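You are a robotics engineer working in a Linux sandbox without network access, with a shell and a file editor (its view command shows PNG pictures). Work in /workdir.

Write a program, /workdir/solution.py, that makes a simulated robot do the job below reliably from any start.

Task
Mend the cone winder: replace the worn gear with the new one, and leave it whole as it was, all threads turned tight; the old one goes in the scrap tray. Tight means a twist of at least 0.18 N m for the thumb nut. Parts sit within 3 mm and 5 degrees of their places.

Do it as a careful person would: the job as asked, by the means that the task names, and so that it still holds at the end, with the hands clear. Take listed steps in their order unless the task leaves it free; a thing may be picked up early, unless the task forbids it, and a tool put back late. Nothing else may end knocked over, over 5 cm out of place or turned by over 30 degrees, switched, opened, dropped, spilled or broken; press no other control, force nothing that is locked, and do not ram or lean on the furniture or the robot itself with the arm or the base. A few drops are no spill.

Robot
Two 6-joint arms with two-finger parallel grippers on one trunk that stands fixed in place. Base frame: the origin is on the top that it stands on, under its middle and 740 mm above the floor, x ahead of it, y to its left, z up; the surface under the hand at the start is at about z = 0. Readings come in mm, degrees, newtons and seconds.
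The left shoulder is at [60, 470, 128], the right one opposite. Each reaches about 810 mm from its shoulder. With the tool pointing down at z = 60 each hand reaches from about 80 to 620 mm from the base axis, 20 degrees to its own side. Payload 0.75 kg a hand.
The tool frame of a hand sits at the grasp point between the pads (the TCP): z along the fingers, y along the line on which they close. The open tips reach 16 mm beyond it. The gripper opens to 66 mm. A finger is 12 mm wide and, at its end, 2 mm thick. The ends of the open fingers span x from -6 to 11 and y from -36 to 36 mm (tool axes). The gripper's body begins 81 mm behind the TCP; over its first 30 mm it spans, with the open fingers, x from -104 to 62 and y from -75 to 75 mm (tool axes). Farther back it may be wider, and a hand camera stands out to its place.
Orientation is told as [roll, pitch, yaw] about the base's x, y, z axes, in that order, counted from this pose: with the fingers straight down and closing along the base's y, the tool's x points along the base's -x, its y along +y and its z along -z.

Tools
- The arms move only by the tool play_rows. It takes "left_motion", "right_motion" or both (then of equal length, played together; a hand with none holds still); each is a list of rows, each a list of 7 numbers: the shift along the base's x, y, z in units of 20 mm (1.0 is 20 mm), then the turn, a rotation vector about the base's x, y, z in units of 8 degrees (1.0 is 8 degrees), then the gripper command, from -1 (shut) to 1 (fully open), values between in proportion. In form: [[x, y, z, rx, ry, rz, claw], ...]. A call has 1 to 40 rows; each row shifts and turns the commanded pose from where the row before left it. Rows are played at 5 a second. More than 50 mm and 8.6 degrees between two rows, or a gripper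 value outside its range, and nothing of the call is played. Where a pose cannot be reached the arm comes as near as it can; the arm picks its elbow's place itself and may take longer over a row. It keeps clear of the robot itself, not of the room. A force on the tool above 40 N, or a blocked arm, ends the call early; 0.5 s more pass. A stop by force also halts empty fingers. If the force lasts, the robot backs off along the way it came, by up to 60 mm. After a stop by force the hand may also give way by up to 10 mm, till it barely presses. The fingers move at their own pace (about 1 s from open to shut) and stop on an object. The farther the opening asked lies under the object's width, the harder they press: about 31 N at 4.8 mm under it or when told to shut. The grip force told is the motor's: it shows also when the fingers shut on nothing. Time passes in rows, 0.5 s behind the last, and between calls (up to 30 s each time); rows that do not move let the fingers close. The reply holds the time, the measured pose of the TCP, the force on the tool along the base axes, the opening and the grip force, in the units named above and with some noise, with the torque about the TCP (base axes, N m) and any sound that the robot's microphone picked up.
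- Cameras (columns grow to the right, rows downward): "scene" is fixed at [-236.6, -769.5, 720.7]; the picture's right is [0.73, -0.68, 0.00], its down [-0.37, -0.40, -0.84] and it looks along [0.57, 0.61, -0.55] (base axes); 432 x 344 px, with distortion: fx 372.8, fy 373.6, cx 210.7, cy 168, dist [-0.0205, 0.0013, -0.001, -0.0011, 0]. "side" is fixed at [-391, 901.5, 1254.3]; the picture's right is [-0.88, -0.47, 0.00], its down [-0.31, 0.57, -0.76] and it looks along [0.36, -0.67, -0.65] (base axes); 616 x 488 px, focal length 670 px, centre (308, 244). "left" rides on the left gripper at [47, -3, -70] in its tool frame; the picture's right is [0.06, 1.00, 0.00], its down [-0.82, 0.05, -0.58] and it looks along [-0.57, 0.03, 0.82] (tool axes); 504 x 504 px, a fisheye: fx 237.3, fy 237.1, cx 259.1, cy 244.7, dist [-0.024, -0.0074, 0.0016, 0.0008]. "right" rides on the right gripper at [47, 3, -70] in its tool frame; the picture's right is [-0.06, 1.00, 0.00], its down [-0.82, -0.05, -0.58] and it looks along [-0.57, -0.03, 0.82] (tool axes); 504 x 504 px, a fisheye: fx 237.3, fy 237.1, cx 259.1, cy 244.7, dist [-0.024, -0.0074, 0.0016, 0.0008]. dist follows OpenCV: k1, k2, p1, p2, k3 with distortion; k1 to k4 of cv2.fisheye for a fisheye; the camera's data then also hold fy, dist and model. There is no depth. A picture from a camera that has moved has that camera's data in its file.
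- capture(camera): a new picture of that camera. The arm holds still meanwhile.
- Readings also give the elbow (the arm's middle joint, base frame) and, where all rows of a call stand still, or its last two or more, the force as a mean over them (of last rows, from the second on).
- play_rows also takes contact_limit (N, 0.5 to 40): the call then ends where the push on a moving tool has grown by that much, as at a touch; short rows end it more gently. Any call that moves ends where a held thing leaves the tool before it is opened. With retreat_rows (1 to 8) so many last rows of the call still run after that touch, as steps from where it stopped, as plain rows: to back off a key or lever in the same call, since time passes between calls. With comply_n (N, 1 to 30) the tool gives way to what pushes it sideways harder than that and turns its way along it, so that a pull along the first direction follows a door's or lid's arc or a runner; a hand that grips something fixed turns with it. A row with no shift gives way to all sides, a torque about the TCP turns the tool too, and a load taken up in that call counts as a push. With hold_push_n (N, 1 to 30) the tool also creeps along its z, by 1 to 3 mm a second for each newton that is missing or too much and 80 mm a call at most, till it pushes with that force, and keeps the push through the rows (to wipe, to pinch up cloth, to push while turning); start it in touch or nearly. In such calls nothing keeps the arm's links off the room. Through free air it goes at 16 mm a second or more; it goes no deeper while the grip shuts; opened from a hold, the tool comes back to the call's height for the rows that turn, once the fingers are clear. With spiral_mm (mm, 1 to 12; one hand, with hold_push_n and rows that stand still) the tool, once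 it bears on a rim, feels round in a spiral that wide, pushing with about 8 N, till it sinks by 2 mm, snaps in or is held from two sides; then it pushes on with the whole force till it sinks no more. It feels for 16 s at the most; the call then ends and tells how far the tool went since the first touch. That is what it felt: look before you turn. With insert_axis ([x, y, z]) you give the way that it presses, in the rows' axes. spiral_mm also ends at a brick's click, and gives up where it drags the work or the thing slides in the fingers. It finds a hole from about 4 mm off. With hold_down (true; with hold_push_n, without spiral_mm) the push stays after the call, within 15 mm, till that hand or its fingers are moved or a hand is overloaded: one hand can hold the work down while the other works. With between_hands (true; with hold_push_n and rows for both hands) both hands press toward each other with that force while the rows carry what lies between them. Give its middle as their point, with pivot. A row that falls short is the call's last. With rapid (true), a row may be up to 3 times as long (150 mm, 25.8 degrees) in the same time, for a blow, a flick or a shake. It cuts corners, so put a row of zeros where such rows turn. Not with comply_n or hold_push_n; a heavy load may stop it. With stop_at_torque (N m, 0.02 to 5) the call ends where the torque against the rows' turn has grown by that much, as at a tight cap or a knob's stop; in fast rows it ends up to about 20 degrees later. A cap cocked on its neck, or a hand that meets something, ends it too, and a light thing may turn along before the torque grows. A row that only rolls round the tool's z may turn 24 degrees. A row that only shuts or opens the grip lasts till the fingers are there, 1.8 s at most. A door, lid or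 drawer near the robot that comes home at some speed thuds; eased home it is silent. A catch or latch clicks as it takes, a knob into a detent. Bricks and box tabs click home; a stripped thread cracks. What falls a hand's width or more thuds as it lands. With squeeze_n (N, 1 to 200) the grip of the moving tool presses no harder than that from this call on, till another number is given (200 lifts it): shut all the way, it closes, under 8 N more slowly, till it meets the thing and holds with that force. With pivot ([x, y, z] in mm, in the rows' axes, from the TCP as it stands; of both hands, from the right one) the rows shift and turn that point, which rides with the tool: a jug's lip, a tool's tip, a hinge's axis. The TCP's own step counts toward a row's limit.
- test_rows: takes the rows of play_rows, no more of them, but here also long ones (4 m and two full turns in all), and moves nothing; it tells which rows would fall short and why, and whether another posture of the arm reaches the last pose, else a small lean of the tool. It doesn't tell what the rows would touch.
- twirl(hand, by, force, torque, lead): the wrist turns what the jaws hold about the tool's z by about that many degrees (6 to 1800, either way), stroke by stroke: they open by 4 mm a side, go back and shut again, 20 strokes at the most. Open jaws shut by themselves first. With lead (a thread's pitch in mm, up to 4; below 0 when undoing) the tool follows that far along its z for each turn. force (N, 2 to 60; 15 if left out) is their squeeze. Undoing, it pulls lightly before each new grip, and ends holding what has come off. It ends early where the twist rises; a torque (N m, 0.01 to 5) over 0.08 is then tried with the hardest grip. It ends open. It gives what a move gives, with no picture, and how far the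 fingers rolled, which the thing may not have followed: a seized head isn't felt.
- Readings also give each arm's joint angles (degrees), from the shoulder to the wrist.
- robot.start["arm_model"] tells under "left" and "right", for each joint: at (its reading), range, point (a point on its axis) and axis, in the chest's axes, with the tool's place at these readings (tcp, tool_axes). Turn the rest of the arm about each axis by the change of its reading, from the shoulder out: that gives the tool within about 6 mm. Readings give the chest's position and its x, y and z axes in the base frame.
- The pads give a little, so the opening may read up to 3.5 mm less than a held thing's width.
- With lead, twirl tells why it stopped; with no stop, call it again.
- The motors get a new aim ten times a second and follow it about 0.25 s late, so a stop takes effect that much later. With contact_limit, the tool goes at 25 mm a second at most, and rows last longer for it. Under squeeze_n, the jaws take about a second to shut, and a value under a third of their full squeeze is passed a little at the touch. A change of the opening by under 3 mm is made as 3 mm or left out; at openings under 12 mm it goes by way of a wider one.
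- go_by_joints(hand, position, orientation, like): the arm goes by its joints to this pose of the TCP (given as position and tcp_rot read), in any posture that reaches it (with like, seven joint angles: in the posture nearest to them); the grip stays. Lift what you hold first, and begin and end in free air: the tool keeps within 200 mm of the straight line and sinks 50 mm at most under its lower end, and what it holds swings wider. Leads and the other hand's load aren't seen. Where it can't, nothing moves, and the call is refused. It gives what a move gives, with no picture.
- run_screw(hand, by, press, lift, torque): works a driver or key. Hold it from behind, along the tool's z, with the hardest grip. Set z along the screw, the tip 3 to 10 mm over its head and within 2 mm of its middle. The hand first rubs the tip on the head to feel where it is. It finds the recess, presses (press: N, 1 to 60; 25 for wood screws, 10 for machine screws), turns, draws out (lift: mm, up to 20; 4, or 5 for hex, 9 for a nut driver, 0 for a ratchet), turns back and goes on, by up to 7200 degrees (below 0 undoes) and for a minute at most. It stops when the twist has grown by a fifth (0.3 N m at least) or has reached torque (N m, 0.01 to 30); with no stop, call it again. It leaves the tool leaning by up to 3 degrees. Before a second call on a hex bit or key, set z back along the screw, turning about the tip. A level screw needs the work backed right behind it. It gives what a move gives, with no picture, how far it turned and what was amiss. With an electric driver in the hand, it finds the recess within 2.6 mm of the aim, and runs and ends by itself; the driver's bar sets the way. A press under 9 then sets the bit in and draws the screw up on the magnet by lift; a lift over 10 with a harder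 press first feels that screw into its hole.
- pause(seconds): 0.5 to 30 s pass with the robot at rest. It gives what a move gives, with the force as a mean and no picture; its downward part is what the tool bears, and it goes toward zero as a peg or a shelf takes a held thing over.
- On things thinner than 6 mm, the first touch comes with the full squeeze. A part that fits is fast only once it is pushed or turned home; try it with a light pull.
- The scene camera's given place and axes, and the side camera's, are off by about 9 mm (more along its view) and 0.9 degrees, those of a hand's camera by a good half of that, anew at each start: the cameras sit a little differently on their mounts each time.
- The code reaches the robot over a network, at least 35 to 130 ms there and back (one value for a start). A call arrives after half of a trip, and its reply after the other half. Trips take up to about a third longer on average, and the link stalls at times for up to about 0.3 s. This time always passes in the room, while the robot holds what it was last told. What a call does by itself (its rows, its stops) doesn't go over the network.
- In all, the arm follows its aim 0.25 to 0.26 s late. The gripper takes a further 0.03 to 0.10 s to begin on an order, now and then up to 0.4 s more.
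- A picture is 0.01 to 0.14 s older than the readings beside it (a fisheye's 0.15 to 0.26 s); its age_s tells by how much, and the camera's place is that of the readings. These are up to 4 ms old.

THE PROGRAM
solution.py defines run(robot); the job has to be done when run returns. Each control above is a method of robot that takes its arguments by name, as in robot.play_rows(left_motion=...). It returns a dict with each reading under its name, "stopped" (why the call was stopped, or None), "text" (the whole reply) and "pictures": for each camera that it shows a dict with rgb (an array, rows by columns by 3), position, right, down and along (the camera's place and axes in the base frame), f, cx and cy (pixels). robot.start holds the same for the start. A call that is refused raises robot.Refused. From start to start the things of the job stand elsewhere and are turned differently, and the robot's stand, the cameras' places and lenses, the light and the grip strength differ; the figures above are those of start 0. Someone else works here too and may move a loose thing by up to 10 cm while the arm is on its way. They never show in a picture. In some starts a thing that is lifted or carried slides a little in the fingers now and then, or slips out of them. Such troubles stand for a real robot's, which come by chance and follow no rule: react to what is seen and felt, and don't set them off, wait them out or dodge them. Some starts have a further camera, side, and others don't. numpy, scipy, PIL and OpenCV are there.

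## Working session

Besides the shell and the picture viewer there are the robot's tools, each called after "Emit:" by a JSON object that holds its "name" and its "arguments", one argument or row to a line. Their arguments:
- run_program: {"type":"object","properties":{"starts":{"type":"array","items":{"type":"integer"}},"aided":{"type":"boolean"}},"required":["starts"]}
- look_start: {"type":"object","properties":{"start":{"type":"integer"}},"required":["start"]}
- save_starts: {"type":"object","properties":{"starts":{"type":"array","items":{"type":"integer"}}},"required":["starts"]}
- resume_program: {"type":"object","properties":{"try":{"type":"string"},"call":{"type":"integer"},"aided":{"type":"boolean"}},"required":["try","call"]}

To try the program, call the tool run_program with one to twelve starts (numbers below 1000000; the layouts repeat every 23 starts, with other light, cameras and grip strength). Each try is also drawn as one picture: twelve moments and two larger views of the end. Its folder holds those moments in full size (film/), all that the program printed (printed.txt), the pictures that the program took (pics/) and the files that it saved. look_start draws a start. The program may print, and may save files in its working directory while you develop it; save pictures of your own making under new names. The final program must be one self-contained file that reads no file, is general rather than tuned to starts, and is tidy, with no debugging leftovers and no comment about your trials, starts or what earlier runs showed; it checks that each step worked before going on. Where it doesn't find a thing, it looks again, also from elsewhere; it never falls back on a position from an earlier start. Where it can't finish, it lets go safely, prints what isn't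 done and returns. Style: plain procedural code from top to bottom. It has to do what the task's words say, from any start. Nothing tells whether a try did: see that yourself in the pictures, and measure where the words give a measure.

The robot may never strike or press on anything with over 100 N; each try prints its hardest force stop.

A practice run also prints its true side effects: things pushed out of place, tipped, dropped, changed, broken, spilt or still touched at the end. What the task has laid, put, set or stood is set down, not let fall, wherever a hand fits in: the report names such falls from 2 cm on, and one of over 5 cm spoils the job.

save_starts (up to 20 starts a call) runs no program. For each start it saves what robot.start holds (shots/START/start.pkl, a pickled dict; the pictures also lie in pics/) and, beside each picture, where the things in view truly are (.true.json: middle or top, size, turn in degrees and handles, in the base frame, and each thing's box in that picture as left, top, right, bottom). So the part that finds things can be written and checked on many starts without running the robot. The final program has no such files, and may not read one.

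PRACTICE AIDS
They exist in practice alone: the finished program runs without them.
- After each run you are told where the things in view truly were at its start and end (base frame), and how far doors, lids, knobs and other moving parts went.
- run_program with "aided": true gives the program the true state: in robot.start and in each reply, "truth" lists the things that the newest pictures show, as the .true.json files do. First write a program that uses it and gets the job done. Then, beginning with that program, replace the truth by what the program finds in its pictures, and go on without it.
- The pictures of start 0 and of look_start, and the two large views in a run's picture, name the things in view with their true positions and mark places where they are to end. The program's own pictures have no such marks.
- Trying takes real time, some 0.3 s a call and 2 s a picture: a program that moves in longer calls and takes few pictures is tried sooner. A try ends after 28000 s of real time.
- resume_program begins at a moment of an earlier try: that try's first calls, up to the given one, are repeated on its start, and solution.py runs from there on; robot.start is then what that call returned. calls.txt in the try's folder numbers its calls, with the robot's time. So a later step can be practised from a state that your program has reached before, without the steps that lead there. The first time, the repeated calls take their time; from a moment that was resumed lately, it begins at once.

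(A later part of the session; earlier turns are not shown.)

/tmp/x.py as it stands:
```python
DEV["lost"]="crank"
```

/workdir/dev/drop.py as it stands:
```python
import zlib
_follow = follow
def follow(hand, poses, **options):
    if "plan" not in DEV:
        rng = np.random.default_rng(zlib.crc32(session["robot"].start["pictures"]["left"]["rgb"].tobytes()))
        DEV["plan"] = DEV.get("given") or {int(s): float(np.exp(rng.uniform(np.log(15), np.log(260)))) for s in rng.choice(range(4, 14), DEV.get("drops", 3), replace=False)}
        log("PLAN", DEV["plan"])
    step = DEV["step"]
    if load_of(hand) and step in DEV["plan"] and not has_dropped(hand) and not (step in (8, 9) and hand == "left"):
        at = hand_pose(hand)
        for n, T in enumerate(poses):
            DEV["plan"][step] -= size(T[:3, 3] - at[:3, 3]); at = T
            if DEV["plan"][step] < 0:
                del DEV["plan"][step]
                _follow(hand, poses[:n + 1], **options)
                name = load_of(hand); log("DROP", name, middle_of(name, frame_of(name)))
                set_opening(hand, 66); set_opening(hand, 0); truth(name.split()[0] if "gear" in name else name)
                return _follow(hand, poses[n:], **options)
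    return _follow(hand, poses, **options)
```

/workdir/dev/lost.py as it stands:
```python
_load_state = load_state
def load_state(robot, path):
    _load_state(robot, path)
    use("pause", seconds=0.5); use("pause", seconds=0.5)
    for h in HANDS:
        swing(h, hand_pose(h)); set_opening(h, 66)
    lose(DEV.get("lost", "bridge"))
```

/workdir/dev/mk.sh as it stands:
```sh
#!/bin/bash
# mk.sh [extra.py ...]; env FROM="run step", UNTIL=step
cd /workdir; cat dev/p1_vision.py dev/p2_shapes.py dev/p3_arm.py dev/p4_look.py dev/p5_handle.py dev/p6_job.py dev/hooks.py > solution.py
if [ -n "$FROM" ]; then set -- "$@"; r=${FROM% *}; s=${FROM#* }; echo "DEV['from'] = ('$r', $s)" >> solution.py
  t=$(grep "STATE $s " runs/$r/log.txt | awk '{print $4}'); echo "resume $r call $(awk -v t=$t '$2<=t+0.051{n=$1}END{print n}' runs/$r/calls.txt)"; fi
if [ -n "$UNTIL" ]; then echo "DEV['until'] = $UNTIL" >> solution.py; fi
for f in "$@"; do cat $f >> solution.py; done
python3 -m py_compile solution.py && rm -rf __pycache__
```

```bash
cd /workdir; echo 'DEV["lost"]="head"' > /tmp/x.py; FROM="069_start654 3" UNTIL=5 dev/mk.sh dev/lost.py /tmp/x.py; awk '$2>160 && $2<180' runs/069_start654/calls.txt | cut -c1-150;  awk '$2>420 && $2<436' runs/069_start650/calls.txt | cut -c1-150
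```

```text
resume 069_start654 call 45
78 161.8 s play_rows
79 167.6 s play_rows
80 169.2 s play_rows
81 171.1 s play_rows
82 176.4 s play_rows
83 177.5 s play_rows
212 420.9 s play_rows
213 421.0 s capture
214 421.8 s play_rows
215 422.8 s play_rows
216 424.2 s play_rows
217 425.6 s play_rows
218 427.5 s play_rows
219 431.1 s play_rows
220 432.0 s go_by_joints
221 433.0 s play_rows
```

Emit:
{"name": "resume_program", "arguments": {
  "try": "069_start654",
  "call": 82
}}

```text
start 654: the program ran to its end; ended at 285 s after 60 calls; force stops 0; side effects: none; picture: runs/070_start654/film.png
truly, at the start (base frame, mm): drive gear middle [255.0, 82.0, 58.0], turned -90.0 degrees; spindle gear middle [255.0, -40.0, 58.0], turned -90.0 degrees; new gear middle [145.0, -168.0, 12.0], turned -125.0 degrees; bridge plate middle [255.0, 30.0, 62.0], turned -90.0 degrees; thumb nut middle [255.0, 10.0, 75.0], turned -90.0 degrees; winding head middle [255.0, -40.0, 104.0], turned -90.0 degrees; winder crank middle [255.0, 99.0, 96.0], turned -90.0 degrees; worn gear middle [255.0, 10.0, 44.0], turned -84.0 degrees; scrap tray top [270.0, -340.0, 15.0], turned -90.0 degrees; cone winder base middle [255.0, 30.0, 44.0], turned -90.0 degrees; scrap tray middle [270.0, -340.0, 22.0], turned -90.0 degrees; cone winder project board middle [320.0, -70.0, 6.0], turned -90.0 degrees; cone winder leaflet middle [585.0, -390.0, 133.0], turned -90.0 degrees; paper tape roll middle [650.0, 220.0, 8.0], turned -90.0 degrees; blue t-shirt middle [422.0, 421.0, 34.0], its own corners (two of the hem, then the upper outer ends) [[422.0, 352.0, 2.0], [422.0, 409.0, 1.0], [516.0, 450.0, 1.0], [340.0, 362.0, 5.0]], the middle of its top edge [427.0, 512.0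, 2.0], 21% lying open
truly, at the end (base frame, mm): drive gear middle [255.0, 82.0, 58.0], turned -91.0 degrees; spindle gear middle [255.0, -40.0, 58.0], turned -89.0 degrees; new gear middle [145.0, -168.0, 12.0], turned -125.0 degrees; bridge plate middle [255.0, 30.0, 62.0], turned -90.0 degrees; thumb nut middle [255.0, 10.0, 75.0], turned -90.0 degrees; winding head middle [354.0, -155.0, 46.0], turned -105.0 degrees; winder crank middle [249.0, 218.0, 33.0], turned 0.0 degrees; worn gear middle [255.0, 10.0, 44.0], turned -84.0 degrees; scrap tray top [270.0, -340.0, 15.0], turned -90.0 degrees; cone winder base middle [255.0, 30.0, 44.0], turned -90.0 degrees; scrap tray middle [270.0, -340.0, 22.0], turned -90.0 degrees; cone winder project board middle [320.0, -70.0, 6.0], turned -90.0 degrees; blue t-shirt middle [422.0, 421.0, 34.0], its own corners (two of the hem, then the upper outer ends) [[422.0, 352.0, 2.0], [422.0, 409.0, 1.0], [516.0, 450.0, 1.0], [340.0, 362.0, 5.0]], the middle of its top edge [427.0, 512.0, 2.0], 21% lying open; cone winder leaflet middle [585.0, -390.0, 133.0], turned -90.0 degrees; paper tape roll middle [650.0, 220.0, 8.0], turned -90.0 degrees; ribbon reel middle [640.0, 315.0, 11.0], turned -20.0 degrees
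[285] The cone winder is mended, and the worn gear is in the scrap tray.
```

```bash
cd /workdir; echo 'DEV["lost"]="nut"' > /tmp/x.py; FROM="069_start650 5" UNTIL=6 dev/mk.sh dev/lost.py /tmp/x.py; tail -2 runs/069_start654/calls.txt
```

```text
resume 069_start650 call 110
108 229.5 s play_rows
109 230.4 s play_rows
```

Emit:
{"name": "resume_program", "arguments": {
  "try": "069_start650",
  "call": 220
}}

```text
start 650: the program ran to its end; ended at 489 s after 30 calls; force stops 0; side effects: none; picture: runs/071_start650/film.png
truly, at the start (base frame, mm): drive gear middle [255.0, 82.0, 58.0], turned -90.0 degrees; spindle gear middle [255.0, -40.0, 58.0], turned -90.0 degrees; new gear middle [174.0, -173.0, 22.0], turned -114.0 degrees; bridge plate middle [255.0, 30.0, 62.0], turned -90.0 degrees; thumb nut middle [255.0, 10.0, 75.0], turned -90.0 degrees; winding head middle [255.0, -40.0, 104.0], turned -90.0 degrees; winder crank middle [255.0, 99.0, 96.0], turned -90.0 degrees; worn gear middle [255.0, 10.0, 44.0], turned -84.0 degrees; scrap tray top [304.0, -251.0, 15.0], turned 172.0 degrees; scrap tray middle [304.0, -251.0, 22.0], turned 172.0 degrees; cone winder base middle [255.0, 30.0, 44.0], turned -90.0 degrees; cone winder project board middle [320.0, -70.0, 6.0], turned -90.0 degrees; cone winder leaflet middle [581.0, -390.0, 133.0], turned -92.0 degrees
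truly, at the end (base frame, mm): drive gear middle [254.0, 83.0, 58.0], turned -91.0 degrees; spindle gear middle [253.0, -39.0, 58.0], turned -90.0 degrees; new gear middle [174.0, -173.0, 22.0], turned -113.0 degrees; bridge plate middle [254.0, 31.0, 62.0], turned -90.0 degrees; thumb nut middle [327.0, 220.0, 19.0], turned 44.0 degrees; winding head middle [356.0, -140.0, 46.0], turned -90.0 degrees; winder crank middle [251.0, 218.0, 33.0], turned 4.0 degrees; worn gear middle [254.0, 11.0, 44.0], turned -85.0 degrees; scrap tray top [304.0, -251.0, 15.0], turned 172.0 degrees; scrap tray middle [304.0, -251.0, 22.0], turned 172.0 degrees; cone winder base middle [254.0, 31.0, 44.0], turned -90.0 degrees; blue t-shirt middle [422.0, 421.0, 34.0], its own corners (two of the hem, then the upper outer ends) [[422.0, 352.0, 2.0], [422.0, 409.0, 1.0], [516.0, 450.0, 1.0], [340.0, 362.0, 5.0]], the middle of its top edge [427.0, 512.0, 2.0], 21% lying open; cone winder project board middle [320.0, -70.0, 6.0], turned -90.0 degrees; paper tape roll middle [650.0, 220.0, 8.0], turned -90.0 degrees; ribbon reel middle [640.0, 315.0, 11.0], turned -20.0 degrees; cone winder leaflet middle [581.0, -390.0, 133.0], turned -92.0 degrees
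[489] The cone winder is mended, and the worn gear is in the scrap tray.
```

```bash
cd /workdir; echo 'DEV["lost"]="head"' > /tmp/x.py; FROM="069_start654 3" dev/mk.sh dev/lost.py /tmp/x.py
```

```text
resume 069_start654 call 45
```

Emit:
{"name": "resume_program", "arguments": {
  "try": "069_start654",
  "call": 109
}}

```text
start 654: the program ran to its end; ended at 1235 s after 577 calls; force stops 0; side effects: none; picture: runs/072_start654/film.png
truly, at the start (base frame, mm): drive gear middle [255.0, 82.0, 58.0], turned -90.0 degrees; spindle gear middle [255.0, -40.0, 58.0], turned -90.0 degrees; new gear middle [145.0, -168.0, 12.0], turned -125.0 degrees; bridge plate middle [255.0, 30.0, 62.0], turned -90.0 degrees; thumb nut middle [255.0, 10.0, 75.0], turned -90.0 degrees; winding head middle [255.0, -40.0, 104.0], turned -90.0 degrees; winder crank middle [255.0, 99.0, 96.0], turned -90.0 degrees; worn gear middle [255.0, 10.0, 44.0], turned -84.0 degrees; scrap tray top [270.0, -340.0, 15.0], turned -90.0 degrees; cone winder base middle [255.0, 30.0, 44.0], turned -90.0 degrees; scrap tray middle [270.0, -340.0, 22.0], turned -90.0 degrees; cone winder project board middle [320.0, -70.0, 6.0], turned -90.0 degrees; cone winder leaflet middle [585.0, -390.0, 133.0], turned -90.0 degrees; paper tape roll middle [650.0, 220.0, 8.0], turned -90.0 degrees; blue t-shirt middle [422.0, 421.0, 34.0], its own corners (two of the hem, then the upper outer ends) [[422.0, 352.0, 2.0], [422.0, 409.0, 1.0], [516.0, 450.0, 1.0], [340.0, 362.0, 5.0]], the middle of its top edge [427.0, 512.0, 2.0], 21% lying open
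truly, at the end (base frame, mm): drive gear middle [255.0, 82.0, 58.0], turned -92.0 degrees; spindle gear middle [255.0, -40.0, 58.0], turned -86.0 degrees; new gear middle [255.0, 10.0, 44.0], turned -125.0 degrees; bridge plate middle [254.0, 31.0, 62.0], turned -90.0 degrees; thumb nut middle [255.0, 10.0, 75.0], turned 15.0 degrees; winding head middle [255.0, -40.0, 103.0], turned 65.0 degrees; winder crank middle [255.0, 99.0, 96.0], turned -90.0 degrees; worn gear middle [269.0, -339.0, 27.0], turned -85.0 degrees; scrap tray top [270.0, -340.0, 15.0], turned -90.0 degrees; scrap tray middle [270.0, -340.0, 22.0], turned -90.0 degrees; cone winder project board middle [320.0, -70.0, 6.0], turned -90.0 degrees; cone winder base middle [255.0, 30.0, 44.0], turned -90.0 degrees; blue t-shirt middle [422.0, 421.0, 34.0], its own corners (two of the hem, then the upper outer ends) [[422.0, 352.0, 2.0], [422.0, 409.0, 1.0], [516.0, 450.0, 1.0], [340.0, 362.0, 5.0]], the middle of its top edge [427.0, 512.0, 2.0], 21% lying open; cone winder leaflet middle [585.0, -390.0, 133.0], turned -90.0 degrees; ribbon reel middle [640.0, 315.0, 11.0], turned -20.0 degrees; paper tape roll middle [650.0, 220.0, 8.0], turned -90.0 degrees
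[1235] The cone winder is mended, and the worn gear is in the scrap tray.
```

```bash
cd /workdir; echo 'DEV["drops"]=5' > /tmp/x.py; dev/mk.sh dev/drop.py /tmp/x.py
```

```text
(no output)
```

Emit:
{"name": "run_program", "arguments": {
  "starts": [660,661,662,663,664,665,666,667,668,669,670,671],
  "aided": true
}}

```text
start 660: the program ran to its end; ended at 3251 s after 1449 calls; force stops 0; side effects: none; picture: runs/073_start660/film.png
truly, at the start (base frame, mm): drive gear middle [255.0, 82.0, 58.0], turned -90.0 degrees; spindle gear middle [255.0, -40.0, 58.0], turned -90.0 degrees; new gear middle [148.0, -218.0, 12.0], turned 83.0 degrees; bridge plate middle [255.0, 30.0, 62.0], turned -90.0 degrees; thumb nut middle [255.0, 10.0, 75.0], turned -90.0 degrees; winding head middle [255.0, -40.0, 104.0], turned -90.0 degrees; winder crank middle [255.0, 99.0, 96.0], turned -90.0 degrees; worn gear middle [255.0, 10.0, 44.0], turned -84.0 degrees; scrap tray top [286.0, -243.0, 15.0], turned -116.0 degrees; cone winder base middle [255.0, 30.0, 44.0], turned -90.0 degrees; scrap tray middle [286.0, -243.0, 22.0], turned -116.0 degrees; cone winder project board middle [320.0, -70.0, 6.0], turned -90.0 degrees; cone winder leaflet middle [582.0, -388.0, 133.0], turned -87.0 degrees; blue t-shirt middle [422.0, 421.0, 34.0], its own corners (two of the hem, then the upper outer ends) [[422.0, 352.0, 2.0], [422.0, 409.0, 1.0], [516.0, 450.0, 1.0], [340.0, 362.0, 5.0]], the middle of its top edge [427.0, 512.0, 2.0], 21% lying open; paper tape roll middle [650.0, 220.0, 8.0], turned -90.0 degrees; ribbon reel middle [640.0, 315.0, 11.0], turned -20.0 degrees
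truly, at the end (base frame, mm): drive gear middle [254.0, 83.0, 58.0], turned -91.0 degrees; spindle gear middle [254.0, -39.0, 58.0], turned -90.0 degrees; new gear middle [254.0, 12.0, 44.0], turned 79.0 degrees; bridge plate middle [254.0, 31.0, 62.0], turned -90.0 degrees; thumb nut middle [254.0, 12.0, 75.0], turned -125.0 degrees; winding head middle [254.0, -39.0, 103.0], turned -90.0 degrees; winder crank middle [342.0, 239.0, 25.0], turned -150.0 degrees; worn gear middle [284.0, -242.0, 27.0], turned -85.0 degrees; scrap tray top [286.0, -242.0, 15.0], turned -116.0 degrees; scrap tray middle [286.0, -242.0, 22.0], turned -116.0 degrees; cone winder project board middle [320.0, -69.0, 6.0], turned -90.0 degrees; cone winder base middle [254.0, 32.0, 44.0], turned -90.0 degrees; blue t-shirt middle [422.0, 421.0, 34.0], its own corners (two of the hem, then the upper outer ends) [[422.0, 352.0, 2.0], [422.0, 409.0, 1.0], [516.0, 450.0, 1.0], [340.0, 362.0, 5.0]], the middle of its top edge [427.0, 512.0, 2.0], 21% lying open; cone winder leaflet middle [582.0, -388.0, 133.0], turned -87.0 degrees; ribbon reel middle [640.0, 315.0, 11.0], turned -20.0 degrees; yarn cake middle [630.0, 430.0, 30.0], turned -70.0 degrees
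[191] Mishap: the crank has slipped out of the fingers
[444] Mishap: the nut has slipped out of the fingers
[576] Mishap: the bridge has slipped out of the fingers
[686] Mishap: the new gear has slipped out of the fingers
[1137] Mishap: the crank has slipped out of the fingers
[1458] Mishap: the crank is not where it was
[1746] Mishap: the crank is not where it was
[2046] Mishap: the crank is not where it was
[2339] Mishap: the crank is not where it was
[2629] Mishap: the crank is not where it was
[2926] Mishap: the crank is not where it was
[3024] Looking from elsewhere, as the way is out of the left arm's reach
[3230] Mishap: the crank is not where it was
[3251] Stopped, as it went wrong too often. Not done: put the crank back; check the tray and take the hands away.

start 661: the program ran to its end; ended at 2284 s after 1091 calls; force stops 0; side effects: none; picture: runs/073_start661/film.png
truly, at the start (base frame, mm): drive gear middle [255.0, 82.0, 58.0], turned -90.0 degrees; spindle gear middle [255.0, -40.0, 58.0], turned -90.0 degrees; new gear middle [147.0, -233.0, 17.0], turned -123.0 degrees; bridge plate middle [255.0, 30.0, 62.0], turned -90.0 degrees; thumb nut middle [255.0, 10.0, 75.0], turned -90.0 degrees; winding head middle [255.0, -40.0, 104.0], turned -90.0 degrees; winder crank middle [255.0, 99.0, 96.0], turned -90.0 degrees; worn gear middle [255.0, 10.0, 44.0], turned -84.0 degrees; scrap tray top [270.0, -340.0, 15.0], turned -90.0 degrees; cone winder base middle [255.0, 30.0, 44.0], turned -90.0 degrees; scrap tray middle [270.0, -340.0, 22.0], turned -90.0 degrees; cone winder project board middle [320.0, -70.0, 6.0], turned -90.0 degrees; cone winder leaflet middle [571.0, -388.0, 133.0], turned -90.0 degrees; paper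 tape roll middle [650.0, 220.0, 8.0], turned -90.0 degrees; blue t-shirt middle [422.0, 421.0, 34.0], its own corners (two of the hem, then the upper outer ends) [[422.0, 352.0, 2.0], [422.0, 409.0, 1.0], [516.0, 450.0, 1.0], [340.0, 362.0, 5.0]], the middle of its top edge [427.0, 512.0, 2.0], 21% lying open; ribbon reel middle [640.0, 315.0, 11.0], turned -20.0 degrees
truly, at the end (base frame, mm): drive gear middle [255.0, 82.0, 58.0], turned -90.0 degrees; spindle gear middle [255.0, -40.0, 58.0], turned -91.0 degrees; new gear middle [255.0, 10.0, 44.0], turned -124.0 degrees; bridge plate middle [255.0, 30.0, 62.0], turned -90.0 degrees; thumb nut middle [255.0, 11.0, 75.0], turned 154.0 degrees; winding head middle [255.0, -40.0, 103.0], turned -11.0 degrees; winder crank middle [255.0, 99.0, 96.0], turned -90.0 degrees; worn gear middle [270.0, -340.0, 27.0], turned -90.0 degrees; scrap tray top [270.0, -340.0, 15.0], turned -90.0 degrees; scrap tray middle [270.0, -340.0, 22.0], turned -90.0 degrees; cone winder project board middle [320.0, -70.0, 6.0], turned -90.0 degrees; cone winder base middle [255.0, 31.0, 44.0], turned -90.0 degrees; blue t-shirt middle [422.0, 421.0, 34.0], its own corners (two of the hem, then the upper outer ends) [[422.0, 352.0, 2.0], [422.0, 409.0, 1.0], [516.0, 450.0, 1.0], [340.0, 362.0, 5.0]], the middle of its top edge [427.0, 512.0, 2.0], 21% lying open; cone winder leaflet middle [571.0, -388.0, 133.0], turned -90.0 degrees; ribbon reel middle [640.0, 315.0, 11.0], turned -20.0 degrees; paper tape roll middle [650.0, 220.0, 8.0], turned -90.0 degrees
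[162] Mishap: the head has slipped out of the fingers
[493] Looking from elsewhere, as the way is out of the left arm's reach
[493] Looking from elsewhere, as the way is out of the left arm's reach
[493] Looking from elsewhere, as the way is out of the left arm's reach
[493] Looking from elsewhere, as the way is out of the left arm's reach
[493] Looking from elsewhere, as the way is out of the left arm's reach
[493] Looking from elsewhere, as the way is out of the left arm's reach
[493] Looking from elsewhere, as the way is out of the left arm's reach
[493] Looking from elsewhere, as the way is out of the left arm's reach
[493] Looking from elsewhere, as the way is out of the left arm's reach
[493] Looking from elsewhere, as the way is out of the left arm's reach
[493] Looking from elsewhere, as the way is out of the left arm's reach
[493] Looking from elsewhere, as the way is out of the left arm's reach
[493] Looking from elsewhere, as the way is out of the left arm's reach
[493] Looking from elsewhere, as the way is out of the left arm's reach
[493] Looking from elsewhere, as the way is out of the left arm's reach
[493] Looking from elsewhere, as the way is out of the left arm's reach
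[938] Looking from elsewhere, as the way is out of the left arm's reach
[938] Looking from elsewhere, as the way is out of the left arm's reach
[938] Looking from elsewhere, as the way is out of the left arm's reach
[1163] Mishap: the crank has slipped out of the fingers
[1417] Mishap: the nut has slipped out of the fingers
[1509] Mishap: the bridge has slipped out of the fingers
[1676] Mishap: the bridge has slipped out of the fingers
[1714] Mishap: the left arm was stopped on its way (stopped in row 6 (left hand): the held thing left the tool; the commanded pose is now the measured one)
[2284] The cone winder is mended, and the worn gear is in the scrap tray.

start 662: the program ran to its end; ended at 1161 s after 709 calls; force stops 0; side effects: none; picture: runs/073_start662/film.png
truly, at the start (base frame, mm): drive gear middle [255.0, 82.0, 58.0], turned -90.0 degrees; spindle gear middle [255.0, -40.0, 58.0], turned -90.0 degrees; new gear middle [233.0, -226.0, 23.0], turned 59.0 degrees; bridge plate middle [255.0, 30.0, 62.0], turned -90.0 degrees; thumb nut middle [255.0, 10.0, 75.0], turned -90.0 degrees; winding head middle [255.0, -40.0, 104.0], turned -90.0 degrees; winder crank middle [255.0, 99.0, 96.0], turned -90.0 degrees; worn gear middle [255.0, 10.0, 44.0], turned -84.0 degrees; scrap tray top [270.0, -340.0, 15.0], turned -90.0 degrees; cone winder base middle [255.0, 30.0, 44.0], turned -90.0 degrees; cone winder project board middle [320.0, -70.0, 6.0], turned -90.0 degrees; scrap tray middle [270.0, -340.0, 22.0], turned -90.0 degrees; cone winder leaflet middle [583.0, -390.0, 133.0], turned -92.0 degrees
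truly, at the end (base frame, mm): drive gear middle [253.0, 95.0, 58.0], turned -76.0 degrees; spindle gear middle [252.0, -27.0, 58.0], turned -85.0 degrees; new gear middle [253.0, 23.0, 44.0], turned 59.0 degrees; bridge plate middle [253.0, 43.0, 62.0], turned -91.0 degrees; thumb nut middle [253.0, 23.0, 75.0], turned 164.0 degrees; winding head middle [252.0, -27.0, 103.0], turned -48.0 degrees; winder crank middle [254.0, 112.0, 96.0], turned -91.0 degrees; worn gear middle [269.0, -339.0, 27.0], turned -152.0 degrees; scrap tray top [270.0, -340.0, 15.0], turned -90.0 degrees; scrap tray middle [270.0, -340.0, 22.0], turned -90.0 degrees; cone winder project board middle [320.0, -70.0, 6.0], turned -90.0 degrees; cone winder base middle [253.0, 43.0, 44.0], turned -91.0 degrees; blue t-shirt middle [422.0, 421.0, 34.0], its own corners (two of the hem, then the upper outer ends) [[422.0, 352.0, 2.0], [422.0, 409.0, 1.0], [516.0, 450.0, 1.0], [340.0, 362.0, 5.0]], the middle of its top edge [427.0, 512.0, 2.0], 21% lying open; cone winder leaflet middle [583.0, -390.0, 133.0], turned -92.0 degrees; ribbon reel middle [640.0, 315.0, 11.0], turned -20.0 degrees; paper tape roll middle [650.0, 220.0, 8.0], turned -90.0 degrees
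[148] Mishap: the head has slipped out of the fingers
[252] Mishap: the crank has slipped out of the fingers
[504] Mishap: the winder has moved
[546] Mishap: the bridge has slipped out of the fingers
[756] Mishap: the nut has slipped out of the fingers
[1161] The cone winder is mended, and the worn gear is in the scrap tray.

start 663: the program ran to its end; ended at 699 s after 381 calls; force stops 0; side effects: none; picture: runs/073_start663/film.png
truly, at the start (base frame, mm): drive gear middle [255.0, 82.0, 58.0], turned -90.0 degrees; spindle gear middle [255.0, -40.0, 58.0], turned -90.0 degrees; new gear middle [169.0, -183.0, 20.0], turned 26.0 degrees; bridge plate middle [255.0, 30.0, 62.0], turned -90.0 degrees; thumb nut middle [255.0, 10.0, 75.0], turned -90.0 degrees; winding head middle [255.0, -40.0, 104.0], turned -90.0 degrees; winder crank middle [255.0, 99.0, 96.0], turned -90.0 degrees; worn gear middle [255.0, 10.0, 44.0], turned -84.0 degrees; scrap tray top [270.0, -340.0, 15.0], turned -90.0 degrees; cone winder base middle [255.0, 30.0, 44.0], turned -90.0 degrees; cone winder project board middle [320.0, -70.0, 6.0], turned -90.0 degrees; scrap tray middle [270.0, -340.0, 22.0], turned -90.0 degrees; cone winder leaflet middle [585.0, -390.0, 133.0], turned -90.0 degrees; paper tape roll middle [650.0, 220.0, 8.0], turned -90.0 degrees; blue t-shirt middle [422.0, 421.0, 34.0], its own corners (two of the hem, then the upper outer ends) [[422.0, 352.0, 2.0], [422.0, 409.0, 1.0], [516.0, 450.0, 1.0], [340.0, 362.0, 5.0]], the middle of its top edge [427.0, 512.0, 2.0], 21% lying open; ribbon reel middle [640.0, 315.0, 11.0], turned -20.0 degrees
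truly, at the end (base frame, mm): drive gear middle [255.0, 82.0, 58.0], turned -91.0 degrees; spindle gear middle [255.0, -40.0, 58.0], turned -90.0 degrees; new gear middle [255.0, 10.0, 44.0], turned -54.0 degrees; bridge plate middle [323.0, 48.0, 16.0], turned -90.0 degrees; thumb nut middle [328.0, 221.0, 19.0], turned -107.0 degrees; winding head middle [356.0, -154.0, 46.0], turned -91.0 degrees; winder crank middle [251.0, 219.0, 33.0], turned 0.0 degrees; worn gear middle [271.0, -339.0, 27.0], turned -90.0 degrees; scrap tray top [270.0, -340.0, 15.0], turned -90.0 degrees; scrap tray middle [270.0, -340.0, 22.0], turned -90.0 degrees; cone winder project board middle [320.0, -70.0, 6.0], turned -90.0 degrees; cone winder base middle [255.0, 30.0, 44.0], turned -90.0 degrees; blue t-shirt middle [422.0, 421.0, 34.0], its own corners (two of the hem, then the upper outer ends) [[422.0, 352.0, 2.0], [422.0, 409.0, 1.0], [516.0, 450.0, 1.0], [340.0, 362.0, 5.0]], the middle of its top edge [427.0, 512.0, 2.0], 21% lying open; cone winder leaflet middle [585.0, -390.0, 133.0], turned -90.0 degrees; ribbon reel middle [640.0, 315.0, 11.0], turned -20.0 degrees; paper tape roll middle [650.0, 220.0, 8.0], turned -90.0 degrees
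[423] Mishap: the nut has slipped out of the fingers
[551] Mishap: the worn gear has slipped out of the fingers
[667] Mishap: the bridge has slipped out of the fingers
[699] Stopped, as neither hand can get at the bridge. Not done: put the bridge back; put the nut back and turn it tight; put the head back; put the crank ba

start 664: the program ran to its end; ended at 1289 s after 754 calls; force stops 0; side effects: none; picture: runs/073_start664/film.png
truly, at the start (base frame, mm): drive gear middle [255.0, 82.0, 58.0], turned -90.0 degrees; spindle gear middle [255.0, -40.0, 58.0], turned -90.0 degrees; new gear middle [158.0, -232.0, 18.0], turned -126.0 degrees; bridge plate middle [255.0, 30.0, 62.0], turned -90.0 degrees; thumb nut middle [255.0, 10.0, 75.0], turned -90.0 degrees; winding head middle [255.0, -40.0, 104.0], turned -90.0 degrees; winder crank middle [255.0, 99.0, 96.0], turned -90.0 degrees; worn gear middle [255.0, 10.0, 44.0], turned -84.0 degrees; scrap tray top [270.0, -340.0, 15.0], turned -90.0 degrees; cone winder base middle [255.0, 30.0, 44.0], turned -90.0 degrees; cone winder project board middle [320.0, -70.0, 6.0], turned -90.0 degrees; scrap tray middle [270.0, -340.0, 22.0], turned -90.0 degrees; cone winder leaflet middle [581.0, -376.0, 133.0], turned -91.0 degrees; paper tape roll middle [650.0, 220.0, 8.0], turned -90.0 degrees; blue t-shirt middle [422.0, 421.0, 34.0], its own corners (two of the hem, then the upper outer ends) [[422.0, 352.0, 2.0], [422.0, 409.0, 1.0], [516.0, 450.0, 1.0], [340.0, 362.0, 5.0]], the middle of its top edge [427.0, 512.0, 2.0], 21% lying open; ribbon reel middle [640.0, 315.0, 11.0], turned -20.0 degrees
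truly, at the end (base frame, mm): drive gear middle [254.0, 84.0, 58.0], turned -90.0 degrees; spindle gear middle [253.0, -38.0, 58.0], turned -90.0 degrees; new gear middle [254.0, 12.0, 44.0], turned 160.0 degrees; bridge plate middle [254.0, 32.0, 62.0], turned -90.0 degrees; thumb nut middle [254.0, 12.0, 75.0], turned -136.0 degrees; winding head middle [253.0, -38.0, 103.0], turned 140.0 degrees; winder crank middle [350.0, 330.0, 14.0], turned -156.0 degrees; worn gear middle [269.0, -339.0, 27.0], turned -85.0 degrees; scrap tray top [269.0, -339.0, 15.0], turned -90.0 degrees; scrap tray middle [269.0, -339.0, 22.0], turned -90.0 degrees; cone winder project board middle [320.0, -69.0, 6.0], turned -90.0 degrees; cone winder base middle [254.0, 32.0, 44.0], turned -90.0 degrees; blue t-shirt middle [422.0, 422.0, 34.0], its own corners (two of the hem, then the upper outer ends) [[422.0, 352.0, 2.0], [422.0, 409.0, 1.0], [516.0, 450.0, 1.0], [340.0, 362.0, 5.0]], the middle of its top edge [427.0, 512.0, 2.0], 21% lying open; cone winder leaflet middle [581.0, -376.0, 133.0], turned -91.0 degrees; ribbon reel middle [640.0, 315.0, 11.0], turned -20.0 degrees; paper tape roll middle [650.0, 220.0, 8.0], turned -90.0 degrees
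[154] Mishap: the head has slipped out of the fingers
[224] Mishap: the way is out of the right arm's reach
[679] Mishap: the bridge has slipped out of the fingers
[760] Mishap: the nut has slipped out of the fingers
[1105] Mishap: the head has slipped out of the fingers
[1205] Mishap: the crank has slipped out of the fingers
[1289] Stopped, as neither hand can get at the crank. Not done: put the crank back; check the tray and take the hands away.

start 665: the program ran to its end; ended at 1272 s after 788 calls; force stops 0; side effects: none; picture: runs/073_start665/film.png
truly, at the start (base frame, mm): drive gear middle [255.0, 82.0, 58.0], turned -90.0 degrees; spindle gear middle [255.0, -40.0, 58.0], turned -90.0 degrees; new gear middle [207.0, -186.0, 23.0], turned -54.0 degrees; bridge plate middle [255.0, 30.0, 62.0], turned -90.0 degrees; thumb nut middle [255.0, 10.0, 75.0], turned -90.0 degrees; winding head middle [255.0, -40.0, 104.0], turned -90.0 degrees; winder crank middle [255.0, 99.0, 96.0], turned -90.0 degrees; worn gear middle [255.0, 10.0, 44.0], turned -84.0 degrees; scrap tray top [270.0, -340.0, 15.0], turned -90.0 degrees; cone winder base middle [255.0, 30.0, 44.0], turned -90.0 degrees; cone winder project board middle [320.0, -70.0, 6.0], turned -90.0 degrees; scrap tray middle [270.0, -340.0, 22.0], turned -90.0 degrees; blue t-shirt middle [422.0, 421.0, 34.0], its own corners (two of the hem, then the upper outer ends) [[422.0, 352.0, 2.0], [422.0, 409.0, 1.0], [516.0, 450.0, 1.0], [340.0, 362.0, 5.0]], the middle of its top edge [427.0, 512.0, 2.0], 21% lying open; cone winder leaflet middle [585.0, -390.0, 133.0], turned -90.0 degrees; paper tape roll middle [650.0, 220.0, 8.0], turned -90.0 degrees; ribbon reel middle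 [640.0, 315.0, 11.0], turned -20.0 degrees
truly, at the end (base frame, mm): drive gear middle [254.0, 83.0, 58.0], turned -90.0 degrees; spindle gear middle [254.0, -39.0, 58.0], turned -90.0 degrees; new gear middle [255.0, 10.0, 44.0], turned -59.0 degrees; bridge plate middle [254.0, 31.0, 62.0], turned -90.0 degrees; thumb nut middle [255.0, 11.0, 75.0], turned 98.0 degrees; winding head middle [255.0, -39.0, 103.0], turned 91.0 degrees; winder crank middle [255.0, 99.0, 96.0], turned -90.0 degrees; worn gear middle [269.0, -338.0, 27.0], turned -88.0 degrees; scrap tray top [270.0, -340.0, 15.0], turned -90.0 degrees; scrap tray middle [270.0, -340.0, 22.0], turned -90.0 degrees; cone winder project board middle [320.0, -70.0, 6.0], turned -90.0 degrees; cone winder base middle [255.0, 31.0, 44.0], turned -90.0 degrees; blue t-shirt middle [422.0, 421.0, 34.0], its own corners (two of the hem, then the upper outer ends) [[422.0, 352.0, 2.0], [422.0, 409.0, 1.0], [516.0, 450.0, 1.0], [340.0, 362.0, 5.0]], the middle of its top edge [427.0, 512.0, 2.0], 21% lying open; cone winder leaflet middle [585.0, -390.0, 133.0], turned -90.0 degrees; paper tape roll middle [650.0, 220.0, 8.0], turned -90.0 degrees
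[156] Mishap: the head has slipped out of the fingers
[493] Mishap: the nut has slipped out of the fingers
[655] Mishap: the new gear has slipped out of the fingers
[807] Mishap: the nut has slipped out of the fingers
[1144] Mishap: the head has slipped out of the fingers
[1272] The cone winder is mended, and the worn gear is in the scrap tray.

start 666: the program ran to its end; ended at 1487 s after 866 calls; force stops 0; side effects: none; picture: runs/073_start666/film.png
truly, at the start (base frame, mm): drive gear middle [255.0, 82.0, 58.0], turned -90.0 degrees; spindle gear middle [255.0, -40.0, 58.0], turned -90.0 degrees; new gear middle [150.0, -220.0, 18.0], turned 100.0 degrees; bridge plate middle [255.0, 30.0, 62.0], turned -90.0 degrees; thumb nut middle [255.0, 10.0, 75.0], turned -90.0 degrees; winding head middle [255.0, -40.0, 104.0], turned -90.0 degrees; winder crank middle [255.0, 99.0, 96.0], turned -90.0 degrees; worn gear middle [255.0, 10.0, 44.0], turned -84.0 degrees; scrap tray top [276.0, -259.0, 15.0], turned -93.0 degrees; cone winder base middle [255.0, 30.0, 44.0], turned -90.0 degrees; scrap tray middle [276.0, -259.0, 22.0], turned -93.0 degrees; cone winder project board middle [320.0, -70.0, 6.0], turned -90.0 degrees; blue t-shirt middle [422.0, 421.0, 34.0], its own corners (two of the hem, then the upper outer ends) [[422.0, 352.0, 2.0], [422.0, 409.0, 1.0], [516.0, 450.0, 1.0], [340.0, 362.0, 5.0]], the middle of its top edge [427.0, 512.0, 2.0], 21% lying open; paper tape roll middle [650.0, 220.0, 8.0], turned -90.0 degrees; cone winder leaflet middle [585.0, -390.0, 133.0], turned -90.0 degrees; ribbon reel middle [640.0, 315.0, 11.0], turned -20.0 degrees
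truly, at the end (base frame, mm): drive gear middle [254.0, 82.0, 58.0], turned -90.0 degrees; spindle gear middle [253.0, -40.0, 58.0], turned -91.0 degrees; new gear middle [254.0, 10.0, 44.0], turned 104.0 degrees; bridge plate middle [254.0, 29.0, 62.0], turned -90.0 degrees; thumb nut middle [254.0, 10.0, 75.0], turned -161.0 degrees; winding head middle [253.0, -40.0, 103.0], turned -126.0 degrees; winder crank middle [254.0, 99.0, 96.0], turned -90.0 degrees; worn gear middle [276.0, -260.0, 27.0], turned -86.0 degrees; scrap tray top [276.0, -259.0, 15.0], turned -93.0 degrees; scrap tray middle [276.0, -259.0, 22.0], turned -93.0 degrees; cone winder project board middle [320.0, -70.0, 6.0], turned -90.0 degrees; cone winder base middle [254.0, 30.0, 44.0], turned -91.0 degrees; blue t-shirt middle [422.0, 421.0, 34.0], its own corners (two of the hem, then the upper outer ends) [[422.0, 352.0, 2.0], [422.0, 409.0, 1.0], [516.0, 450.0, 1.0], [340.0, 362.0, 5.0]], the middle of its top edge [427.0, 512.0, 2.0], 21% lying open; cone winder leaflet middle [585.0, -390.0, 133.0], turned -90.0 degrees
[159] Mishap: the head has slipped out of the fingers
[544] Mishap: the worn gear has slipped out of the fingers
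[630] Mishap: the new gear has slipped out of the fingers
[721] Mishap: the bridge does not go down
[1064] Mishap: the head has slipped out of the fingers
[1265] Mishap: the crank has slipped out of the fingers
[1487] The cone winder is mended, and the worn gear is in the scrap tray.

start 667: the program ran to its end; ended at 1321 s after 805 calls; force stops 0; side effects: none; picture: runs/073_start667/film.png
truly, at the start (base frame, mm): drive gear middle [255.0, 82.0, 58.0], turned -90.0 degrees; spindle gear middle [255.0, -40.0, 58.0], turned -90.0 degrees; new gear middle [208.0, -172.0, 23.0], turned -121.0 degrees; bridge plate middle [255.0, 30.0, 62.0], turned -90.0 degrees; thumb nut middle [255.0, 10.0, 75.0], turned -90.0 degrees; winding head middle [255.0, -40.0, 104.0], turned -90.0 degrees; winder crank middle [255.0, 99.0, 96.0], turned -90.0 degrees; worn gear middle [255.0, 10.0, 44.0], turned -84.0 degrees; scrap tray top [270.0, -340.0, 15.0], turned -90.0 degrees; cone winder base middle [255.0, 30.0, 44.0], turned -90.0 degrees; scrap tray middle [270.0, -340.0, 22.0], turned -90.0 degrees; cone winder project board middle [320.0, -70.0, 6.0], turned -90.0 degrees; cone winder leaflet middle [574.0, -405.0, 133.0], turned -90.0 degrees; blue t-shirt middle [422.0, 421.0, 34.0], its own corners (two of the hem, then the upper outer ends) [[422.0, 352.0, 2.0], [422.0, 409.0, 1.0], [516.0, 450.0, 1.0], [340.0, 362.0, 5.0]], the middle of its top edge [427.0, 512.0, 2.0], 21% lying open; paper tape roll middle [650.0, 220.0, 8.0], turned -90.0 degrees; ribbon reel middle [640.0, 315.0, 11.0], turned -20.0 degrees
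truly, at the end (base frame, mm): drive gear middle [255.0, 82.0, 58.0], turned -90.0 degrees; spindle gear middle [255.0, -40.0, 58.0], turned -90.0 degrees; new gear middle [255.0, 10.0, 44.0], turned -120.0 degrees; bridge plate middle [255.0, 29.0, 62.0], turned -90.0 degrees; thumb nut middle [255.0, 10.0, 75.0], turned 104.0 degrees; winding head middle [255.0, -40.0, 103.0], turned -96.0 degrees; winder crank middle [255.0, 99.0, 96.0], turned -90.0 degrees; worn gear middle [272.0, -339.0, 27.0], turned -85.0 degrees; scrap tray top [270.0, -340.0, 15.0], turned -90.0 degrees; scrap tray middle [270.0, -340.0, 22.0], turned -90.0 degrees; cone winder project board middle [320.0, -70.0, 6.0], turned -90.0 degrees; cone winder base middle [255.0, 30.0, 44.0], turned -90.0 degrees; blue t-shirt middle [422.0, 421.0, 34.0], its own corners (two of the hem, then the upper outer ends) [[422.0, 352.0, 2.0], [422.0, 409.0, 1.0], [516.0, 450.0, 1.0], [340.0, 362.0, 5.0]], the middle of its top edge [427.0, 512.0, 2.0], 21% lying open; cone winder leaflet middle [574.0, -405.0, 133.0], turned -90.0 degrees; ribbon reel middle [640.0, 315.0, 11.0], turned -20.0 degrees; paper tape roll middle [650.0, 220.0, 8.0], turned -90.0 degrees
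[196] Mishap: the crank has slipped out of the fingers
[476] Mishap: the nut has slipped out of the fingers
[655] Mishap: the new gear has slipped out of the fingers
[1046] Mishap: the head has turned in the fingers
[1169] Mishap: the crank has slipped out of the fingers
[1321] The cone winder is mended, and the worn gear is in the scrap tray.

start 668: the program ran to its end; ended at 1279 s after 760 calls; force stops 0; side effects: none; picture: runs/073_start668/film.png
truly, at the start (base frame, mm): drive gear middle [255.0, 82.0, 58.0], turned -90.0 degrees; spindle gear middle [255.0, -40.0, 58.0], turned -90.0 degrees; new gear middle [161.0, -240.0, 19.0], turned -94.0 degrees; bridge plate middle [255.0, 30.0, 62.0], turned -90.0 degrees; thumb nut middle [255.0, 10.0, 75.0], turned -90.0 degrees; winding head middle [255.0, -40.0, 104.0], turned -90.0 degrees; winder crank middle [255.0, 99.0, 96.0], turned -90.0 degrees; worn gear middle [255.0, 10.0, 44.0], turned -84.0 degrees; scrap tray top [270.0, -340.0, 15.0], turned -90.0 degrees; cone winder base middle [255.0, 30.0, 44.0], turned -90.0 degrees; scrap tray middle [270.0, -340.0, 22.0], turned -90.0 degrees; cone winder project board middle [320.0, -70.0, 6.0], turned -90.0 degrees; cone winder leaflet middle [580.0, -402.0, 133.0], turned -91.0 degrees; paper tape roll middle [650.0, 220.0, 8.0], turned -90.0 degrees; blue t-shirt middle [422.0, 421.0, 34.0], its own corners (two of the hem, then the upper outer ends) [[422.0, 352.0, 2.0], [422.0, 409.0, 1.0], [516.0, 450.0, 1.0], [340.0, 362.0, 5.0]], the middle of its top edge [427.0, 512.0, 2.0], 21% lying open; ribbon reel middle [640.0, 315.0, 11.0], turned -20.0 degrees
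truly, at the end (base frame, mm): drive gear middle [254.0, 83.0, 58.0], turned -90.0 degrees; spindle gear middle [254.0, -39.0, 58.0], turned -90.0 degrees; new gear middle [254.0, 11.0, 44.0], turned -149.0 degrees; bridge plate middle [254.0, 31.0, 62.0], turned -90.0 degrees; thumb nut middle [254.0, 11.0, 75.0], turned 150.0 degrees; winding head middle [254.0, -39.0, 103.0], turned -89.0 degrees; winder crank middle [255.0, 100.0, 96.0], turned -91.0 degrees; worn gear middle [269.0, -339.0, 27.0], turned -85.0 degrees; scrap tray top [270.0, -340.0, 15.0], turned -90.0 degrees; scrap tray middle [270.0, -340.0, 22.0], turned -90.0 degrees; cone winder project board middle [320.0, -70.0, 6.0], turned -90.0 degrees; cone winder base middle [254.0, 31.0, 44.0], turned -90.0 degrees; blue t-shirt middle [422.0, 421.0, 34.0], its own corners (two of the hem, then the upper outer ends) [[422.0, 352.0, 2.0], [422.0, 409.0, 1.0], [516.0, 450.0, 1.0], [340.0, 362.0, 5.0]], the middle of its top edge [427.0, 512.0, 2.0], 21% lying open; cone winder leaflet middle [580.0, -402.0, 133.0], turned -91.0 degrees; ribbon reel middle [640.0, 315.0, 11.0], turned -20.0 degrees; paper tape roll middle [650.0, 220.0, 8.0], turned -90.0 degrees
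[208] Mishap: the crank has slipped out of the fingers
[490] Mishap: the nut has slipped out of the fingers
[666] Mishap: the new gear is not where it was
[733] Mishap: the bridge has slipped out of the fingers
[818] Mishap: the nut has slipped out of the fingers
[1129] Mishap: the head has slipped out of the fingers
[1279] The cone winder is mended, and the worn gear is in the scrap tray.

start 669: the program ran to its end; ended at 467 s after 245 calls; force stops 0; side effects: none; picture: runs/073_start669/film.png
truly, at the start (base frame, mm): drive gear middle [255.0, 82.0, 58.0], turned -90.0 degrees; spindle gear middle [255.0, -40.0, 58.0], turned -90.0 degrees; new gear middle [234.0, -227.0, 23.0], turned 104.0 degrees; bridge plate middle [255.0, 30.0, 62.0], turned -90.0 degrees; thumb nut middle [255.0, 10.0, 75.0], turned -90.0 degrees; winding head middle [255.0, -40.0, 104.0], turned -90.0 degrees; winder crank middle [255.0, 99.0, 96.0], turned -90.0 degrees; worn gear middle [255.0, 10.0, 44.0], turned -84.0 degrees; scrap tray top [270.0, -340.0, 15.0], turned -90.0 degrees; cone winder base middle [255.0, 30.0, 44.0], turned -90.0 degrees; cone winder project board middle [320.0, -70.0, 6.0], turned -90.0 degrees; scrap tray middle [270.0, -340.0, 22.0], turned -90.0 degrees; cone winder leaflet middle [584.0, -412.0, 133.0], turned -90.0 degrees; blue t-shirt middle [422.0, 421.0, 34.0], its own corners (two of the hem, then the upper outer ends) [[422.0, 352.0, 2.0], [422.0, 409.0, 1.0], [516.0, 450.0, 1.0], [340.0, 362.0, 5.0]], the middle of its top edge [427.0, 512.0, 2.0], 21% lying open
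truly, at the end (base frame, mm): drive gear middle [255.0, 81.0, 58.0], turned -91.0 degrees; spindle gear middle [255.0, -41.0, 58.0], turned -89.0 degrees; new gear middle [234.0, -227.0, 23.0], turned 104.0 degrees; bridge plate middle [325.0, 34.0, 16.0], turned -90.0 degrees; thumb nut middle [324.0, 220.0, 19.0], turned -56.0 degrees; winding head middle [355.0, -156.0, 46.0], turned -94.0 degrees; winder crank middle [250.0, 218.0, 33.0], turned -1.0 degrees; worn gear middle [255.0, 9.0, 44.0], turned -84.0 degrees; scrap tray top [270.0, -340.0, 15.0], turned -90.0 degrees; scrap tray middle [270.0, -340.0, 22.0], turned -90.0 degrees; cone winder project board middle [320.0, -70.0, 6.0], turned -90.0 degrees; cone winder base middle [255.0, 29.0, 44.0], turned -90.0 degrees; blue t-shirt middle [422.0, 421.0, 34.0], its own corners (two of the hem, then the upper outer ends) [[422.0, 352.0, 2.0], [422.0, 409.0, 1.0], [516.0, 450.0, 1.0], [340.0, 362.0, 5.0]], the middle of its top edge [427.0, 512.0, 2.0], 21% lying open; cone winder leaflet middle [584.0, -412.0, 133.0], turned -90.0 degrees; ribbon reel middle [640.0, 315.0, 11.0], turned -20.0 degrees; yarn cake middle [630.0, 430.0, 30.0], turned -70.0 degrees
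[431] Mishap: the bridge has slipped out of the fingers
[466] Stopped, as neither hand can get at the bridge. Not done: take the bridge off; put the worn gear in the tray; put the new gear in; put the bridge back

start 670: the program ran to its end; ended at 750 s after 418 calls; force stops 0; side effects: none; picture: runs/073_start670/film.png
truly, at the start (base frame, mm): drive gear middle [255.0, 82.0, 58.0], turned -90.0 degrees; spindle gear middle [255.0, -40.0, 58.0], turned -90.0 degrees; new gear middle [148.0, -176.0, 17.0], turned 3.0 degrees; bridge plate middle [255.0, 30.0, 62.0], turned -90.0 degrees; thumb nut middle [255.0, 10.0, 75.0], turned -90.0 degrees; winding head middle [255.0, -40.0, 104.0], turned -90.0 degrees; winder crank middle [255.0, 99.0, 96.0], turned -90.0 degrees; worn gear middle [255.0, 10.0, 44.0], turned -84.0 degrees; scrap tray top [270.0, -340.0, 15.0], turned -90.0 degrees; cone winder base middle [255.0, 30.0, 44.0], turned -90.0 degrees; cone winder project board middle [320.0, -70.0, 6.0], turned -90.0 degrees; scrap tray middle [270.0, -340.0, 22.0], turned -90.0 degrees; cone winder leaflet middle [585.0, -390.0, 133.0], turned -90.0 degrees
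truly, at the end (base frame, mm): drive gear middle [254.0, 83.0, 58.0], turned -91.0 degrees; spindle gear middle [255.0, -39.0, 58.0], turned -91.0 degrees; new gear middle [255.0, 11.0, 44.0], turned -9.0 degrees; bridge plate middle [326.0, 87.0, 16.0], turned -90.0 degrees; thumb nut middle [326.0, 217.0, 19.0], turned -57.0 degrees; winding head middle [345.0, -126.0, 46.0], turned 163.0 degrees; winder crank middle [250.0, 219.0, 33.0], turned 0.0 degrees; worn gear middle [270.0, -340.0, 27.0], turned -82.0 degrees; scrap tray top [270.0, -340.0, 15.0], turned -90.0 degrees; scrap tray middle [270.0, -340.0, 22.0], turned -90.0 degrees; cone winder project board middle [320.0, -70.0, 6.0], turned -90.0 degrees; cone winder base middle [254.0, 31.0, 44.0], turned -90.0 degrees; blue t-shirt middle [422.0, 421.0, 34.0], its own corners (two of the hem, then the upper outer ends) [[422.0, 352.0, 2.0], [422.0, 409.0, 1.0], [516.0, 450.0, 1.0], [340.0, 362.0, 5.0]], the middle of its top edge [427.0, 512.0, 2.0], 21% lying open; cone winder leaflet middle [585.0, -390.0, 133.0], turned -90.0 degrees; ribbon reel middle [640.0, 315.0, 11.0], turned -20.0 degrees; paper tape roll middle [650.0, 220.0, 8.0], turned -90.0 degrees
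[162] Mishap: the head has slipped out of the fingers
[534] Mishap: the bridge has slipped out of the fingers
[646] Mishap: the new gear has slipped out of the fingers
[720] Mishap: the bridge has slipped out of the fingers
[750] Stopped, as neither hand can get at the bridge. Not done: put the bridge back; put the nut back and turn it tight; put the head back; put the crank ba

start 671: the program ran to its end; ended at 655 s after 291 calls; force stops 0; side effects: none; picture: runs/073_start671/film.png
truly, at the start (base frame, mm): drive gear middle [255.0, 82.0, 58.0], turned -90.0 degrees; spindle gear middle [255.0, -40.0, 58.0], turned -90.0 degrees; new gear middle [186.0, -207.0, 23.0], turned 177.0 degrees; bridge plate middle [255.0, 30.0, 62.0], turned -90.0 degrees; thumb nut middle [255.0, 10.0, 75.0], turned -90.0 degrees; winding head middle [255.0, -40.0, 104.0], turned -90.0 degrees; winder crank middle [255.0, 99.0, 96.0], turned -90.0 degrees; worn gear middle [255.0, 10.0, 44.0], turned -84.0 degrees; scrap tray top [270.0, -340.0, 15.0], turned -90.0 degrees; cone winder base middle [255.0, 30.0, 44.0], turned -90.0 degrees; cone winder project board middle [320.0, -70.0, 6.0], turned -90.0 degrees; scrap tray middle [270.0, -340.0, 22.0], turned -90.0 degrees; paper tape roll middle [650.0, 220.0, 8.0], turned -90.0 degrees; blue t-shirt middle [422.0, 421.0, 34.0], its own corners (two of the hem, then the upper outer ends) [[422.0, 352.0, 2.0], [422.0, 409.0, 1.0], [516.0, 450.0, 1.0], [340.0, 362.0, 5.0]], the middle of its top edge [427.0, 512.0, 2.0], 21% lying open; cone winder leaflet middle [586.0, -409.0, 133.0], turned -89.0 degrees; ribbon reel middle [640.0, 315.0, 11.0], turned -20.0 degrees
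truly, at the end (base frame, mm): drive gear middle [255.0, 82.0, 58.0], turned -90.0 degrees; spindle gear middle [255.0, -40.0, 58.0], turned -90.0 degrees; new gear middle [186.0, -207.0, 23.0], turned 177.0 degrees; bridge plate middle [255.0, 30.0, 62.0], turned -90.0 degrees; thumb nut middle [255.0, 10.0, 75.0], turned -90.0 degrees; winding head middle [356.0, -155.0, 46.0], turned -90.0 degrees; winder crank middle [343.0, 186.0, 26.0], turned 160.0 degrees; worn gear middle [255.0, 10.0, 44.0], turned -84.0 degrees; scrap tray top [270.0, -340.0, 15.0], turned -90.0 degrees; scrap tray middle [270.0, -340.0, 22.0], turned -90.0 degrees; cone winder project board middle [320.0, -70.0, 6.0], turned -90.0 degrees; cone winder base middle [255.0, 30.0, 44.0], turned -90.0 degrees; blue t-shirt middle [422.0, 421.0, 34.0], its own corners (two of the hem, then the upper outer ends) [[422.0, 352.0, 2.0], [422.0, 409.0, 1.0], [516.0, 450.0, 1.0], [340.0, 362.0, 5.0]], the middle of its top edge [427.0, 512.0, 2.0], 21% lying open; cone winder leaflet middle [586.0, -409.0, 133.0], turned -89.0 degrees; ribbon reel middle [640.0, 315.0, 11.0], turned -20.0 degrees; paper tape roll middle [650.0, 220.0, 8.0], turned -90.0 degrees
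[218] Mishap: the crank has slipped out of the fingers
[655] Stopped, as the crank was not found. Not done: take the crank off; take the nut off; take the bridge off; put the worn gear in the tray; put the new g
```

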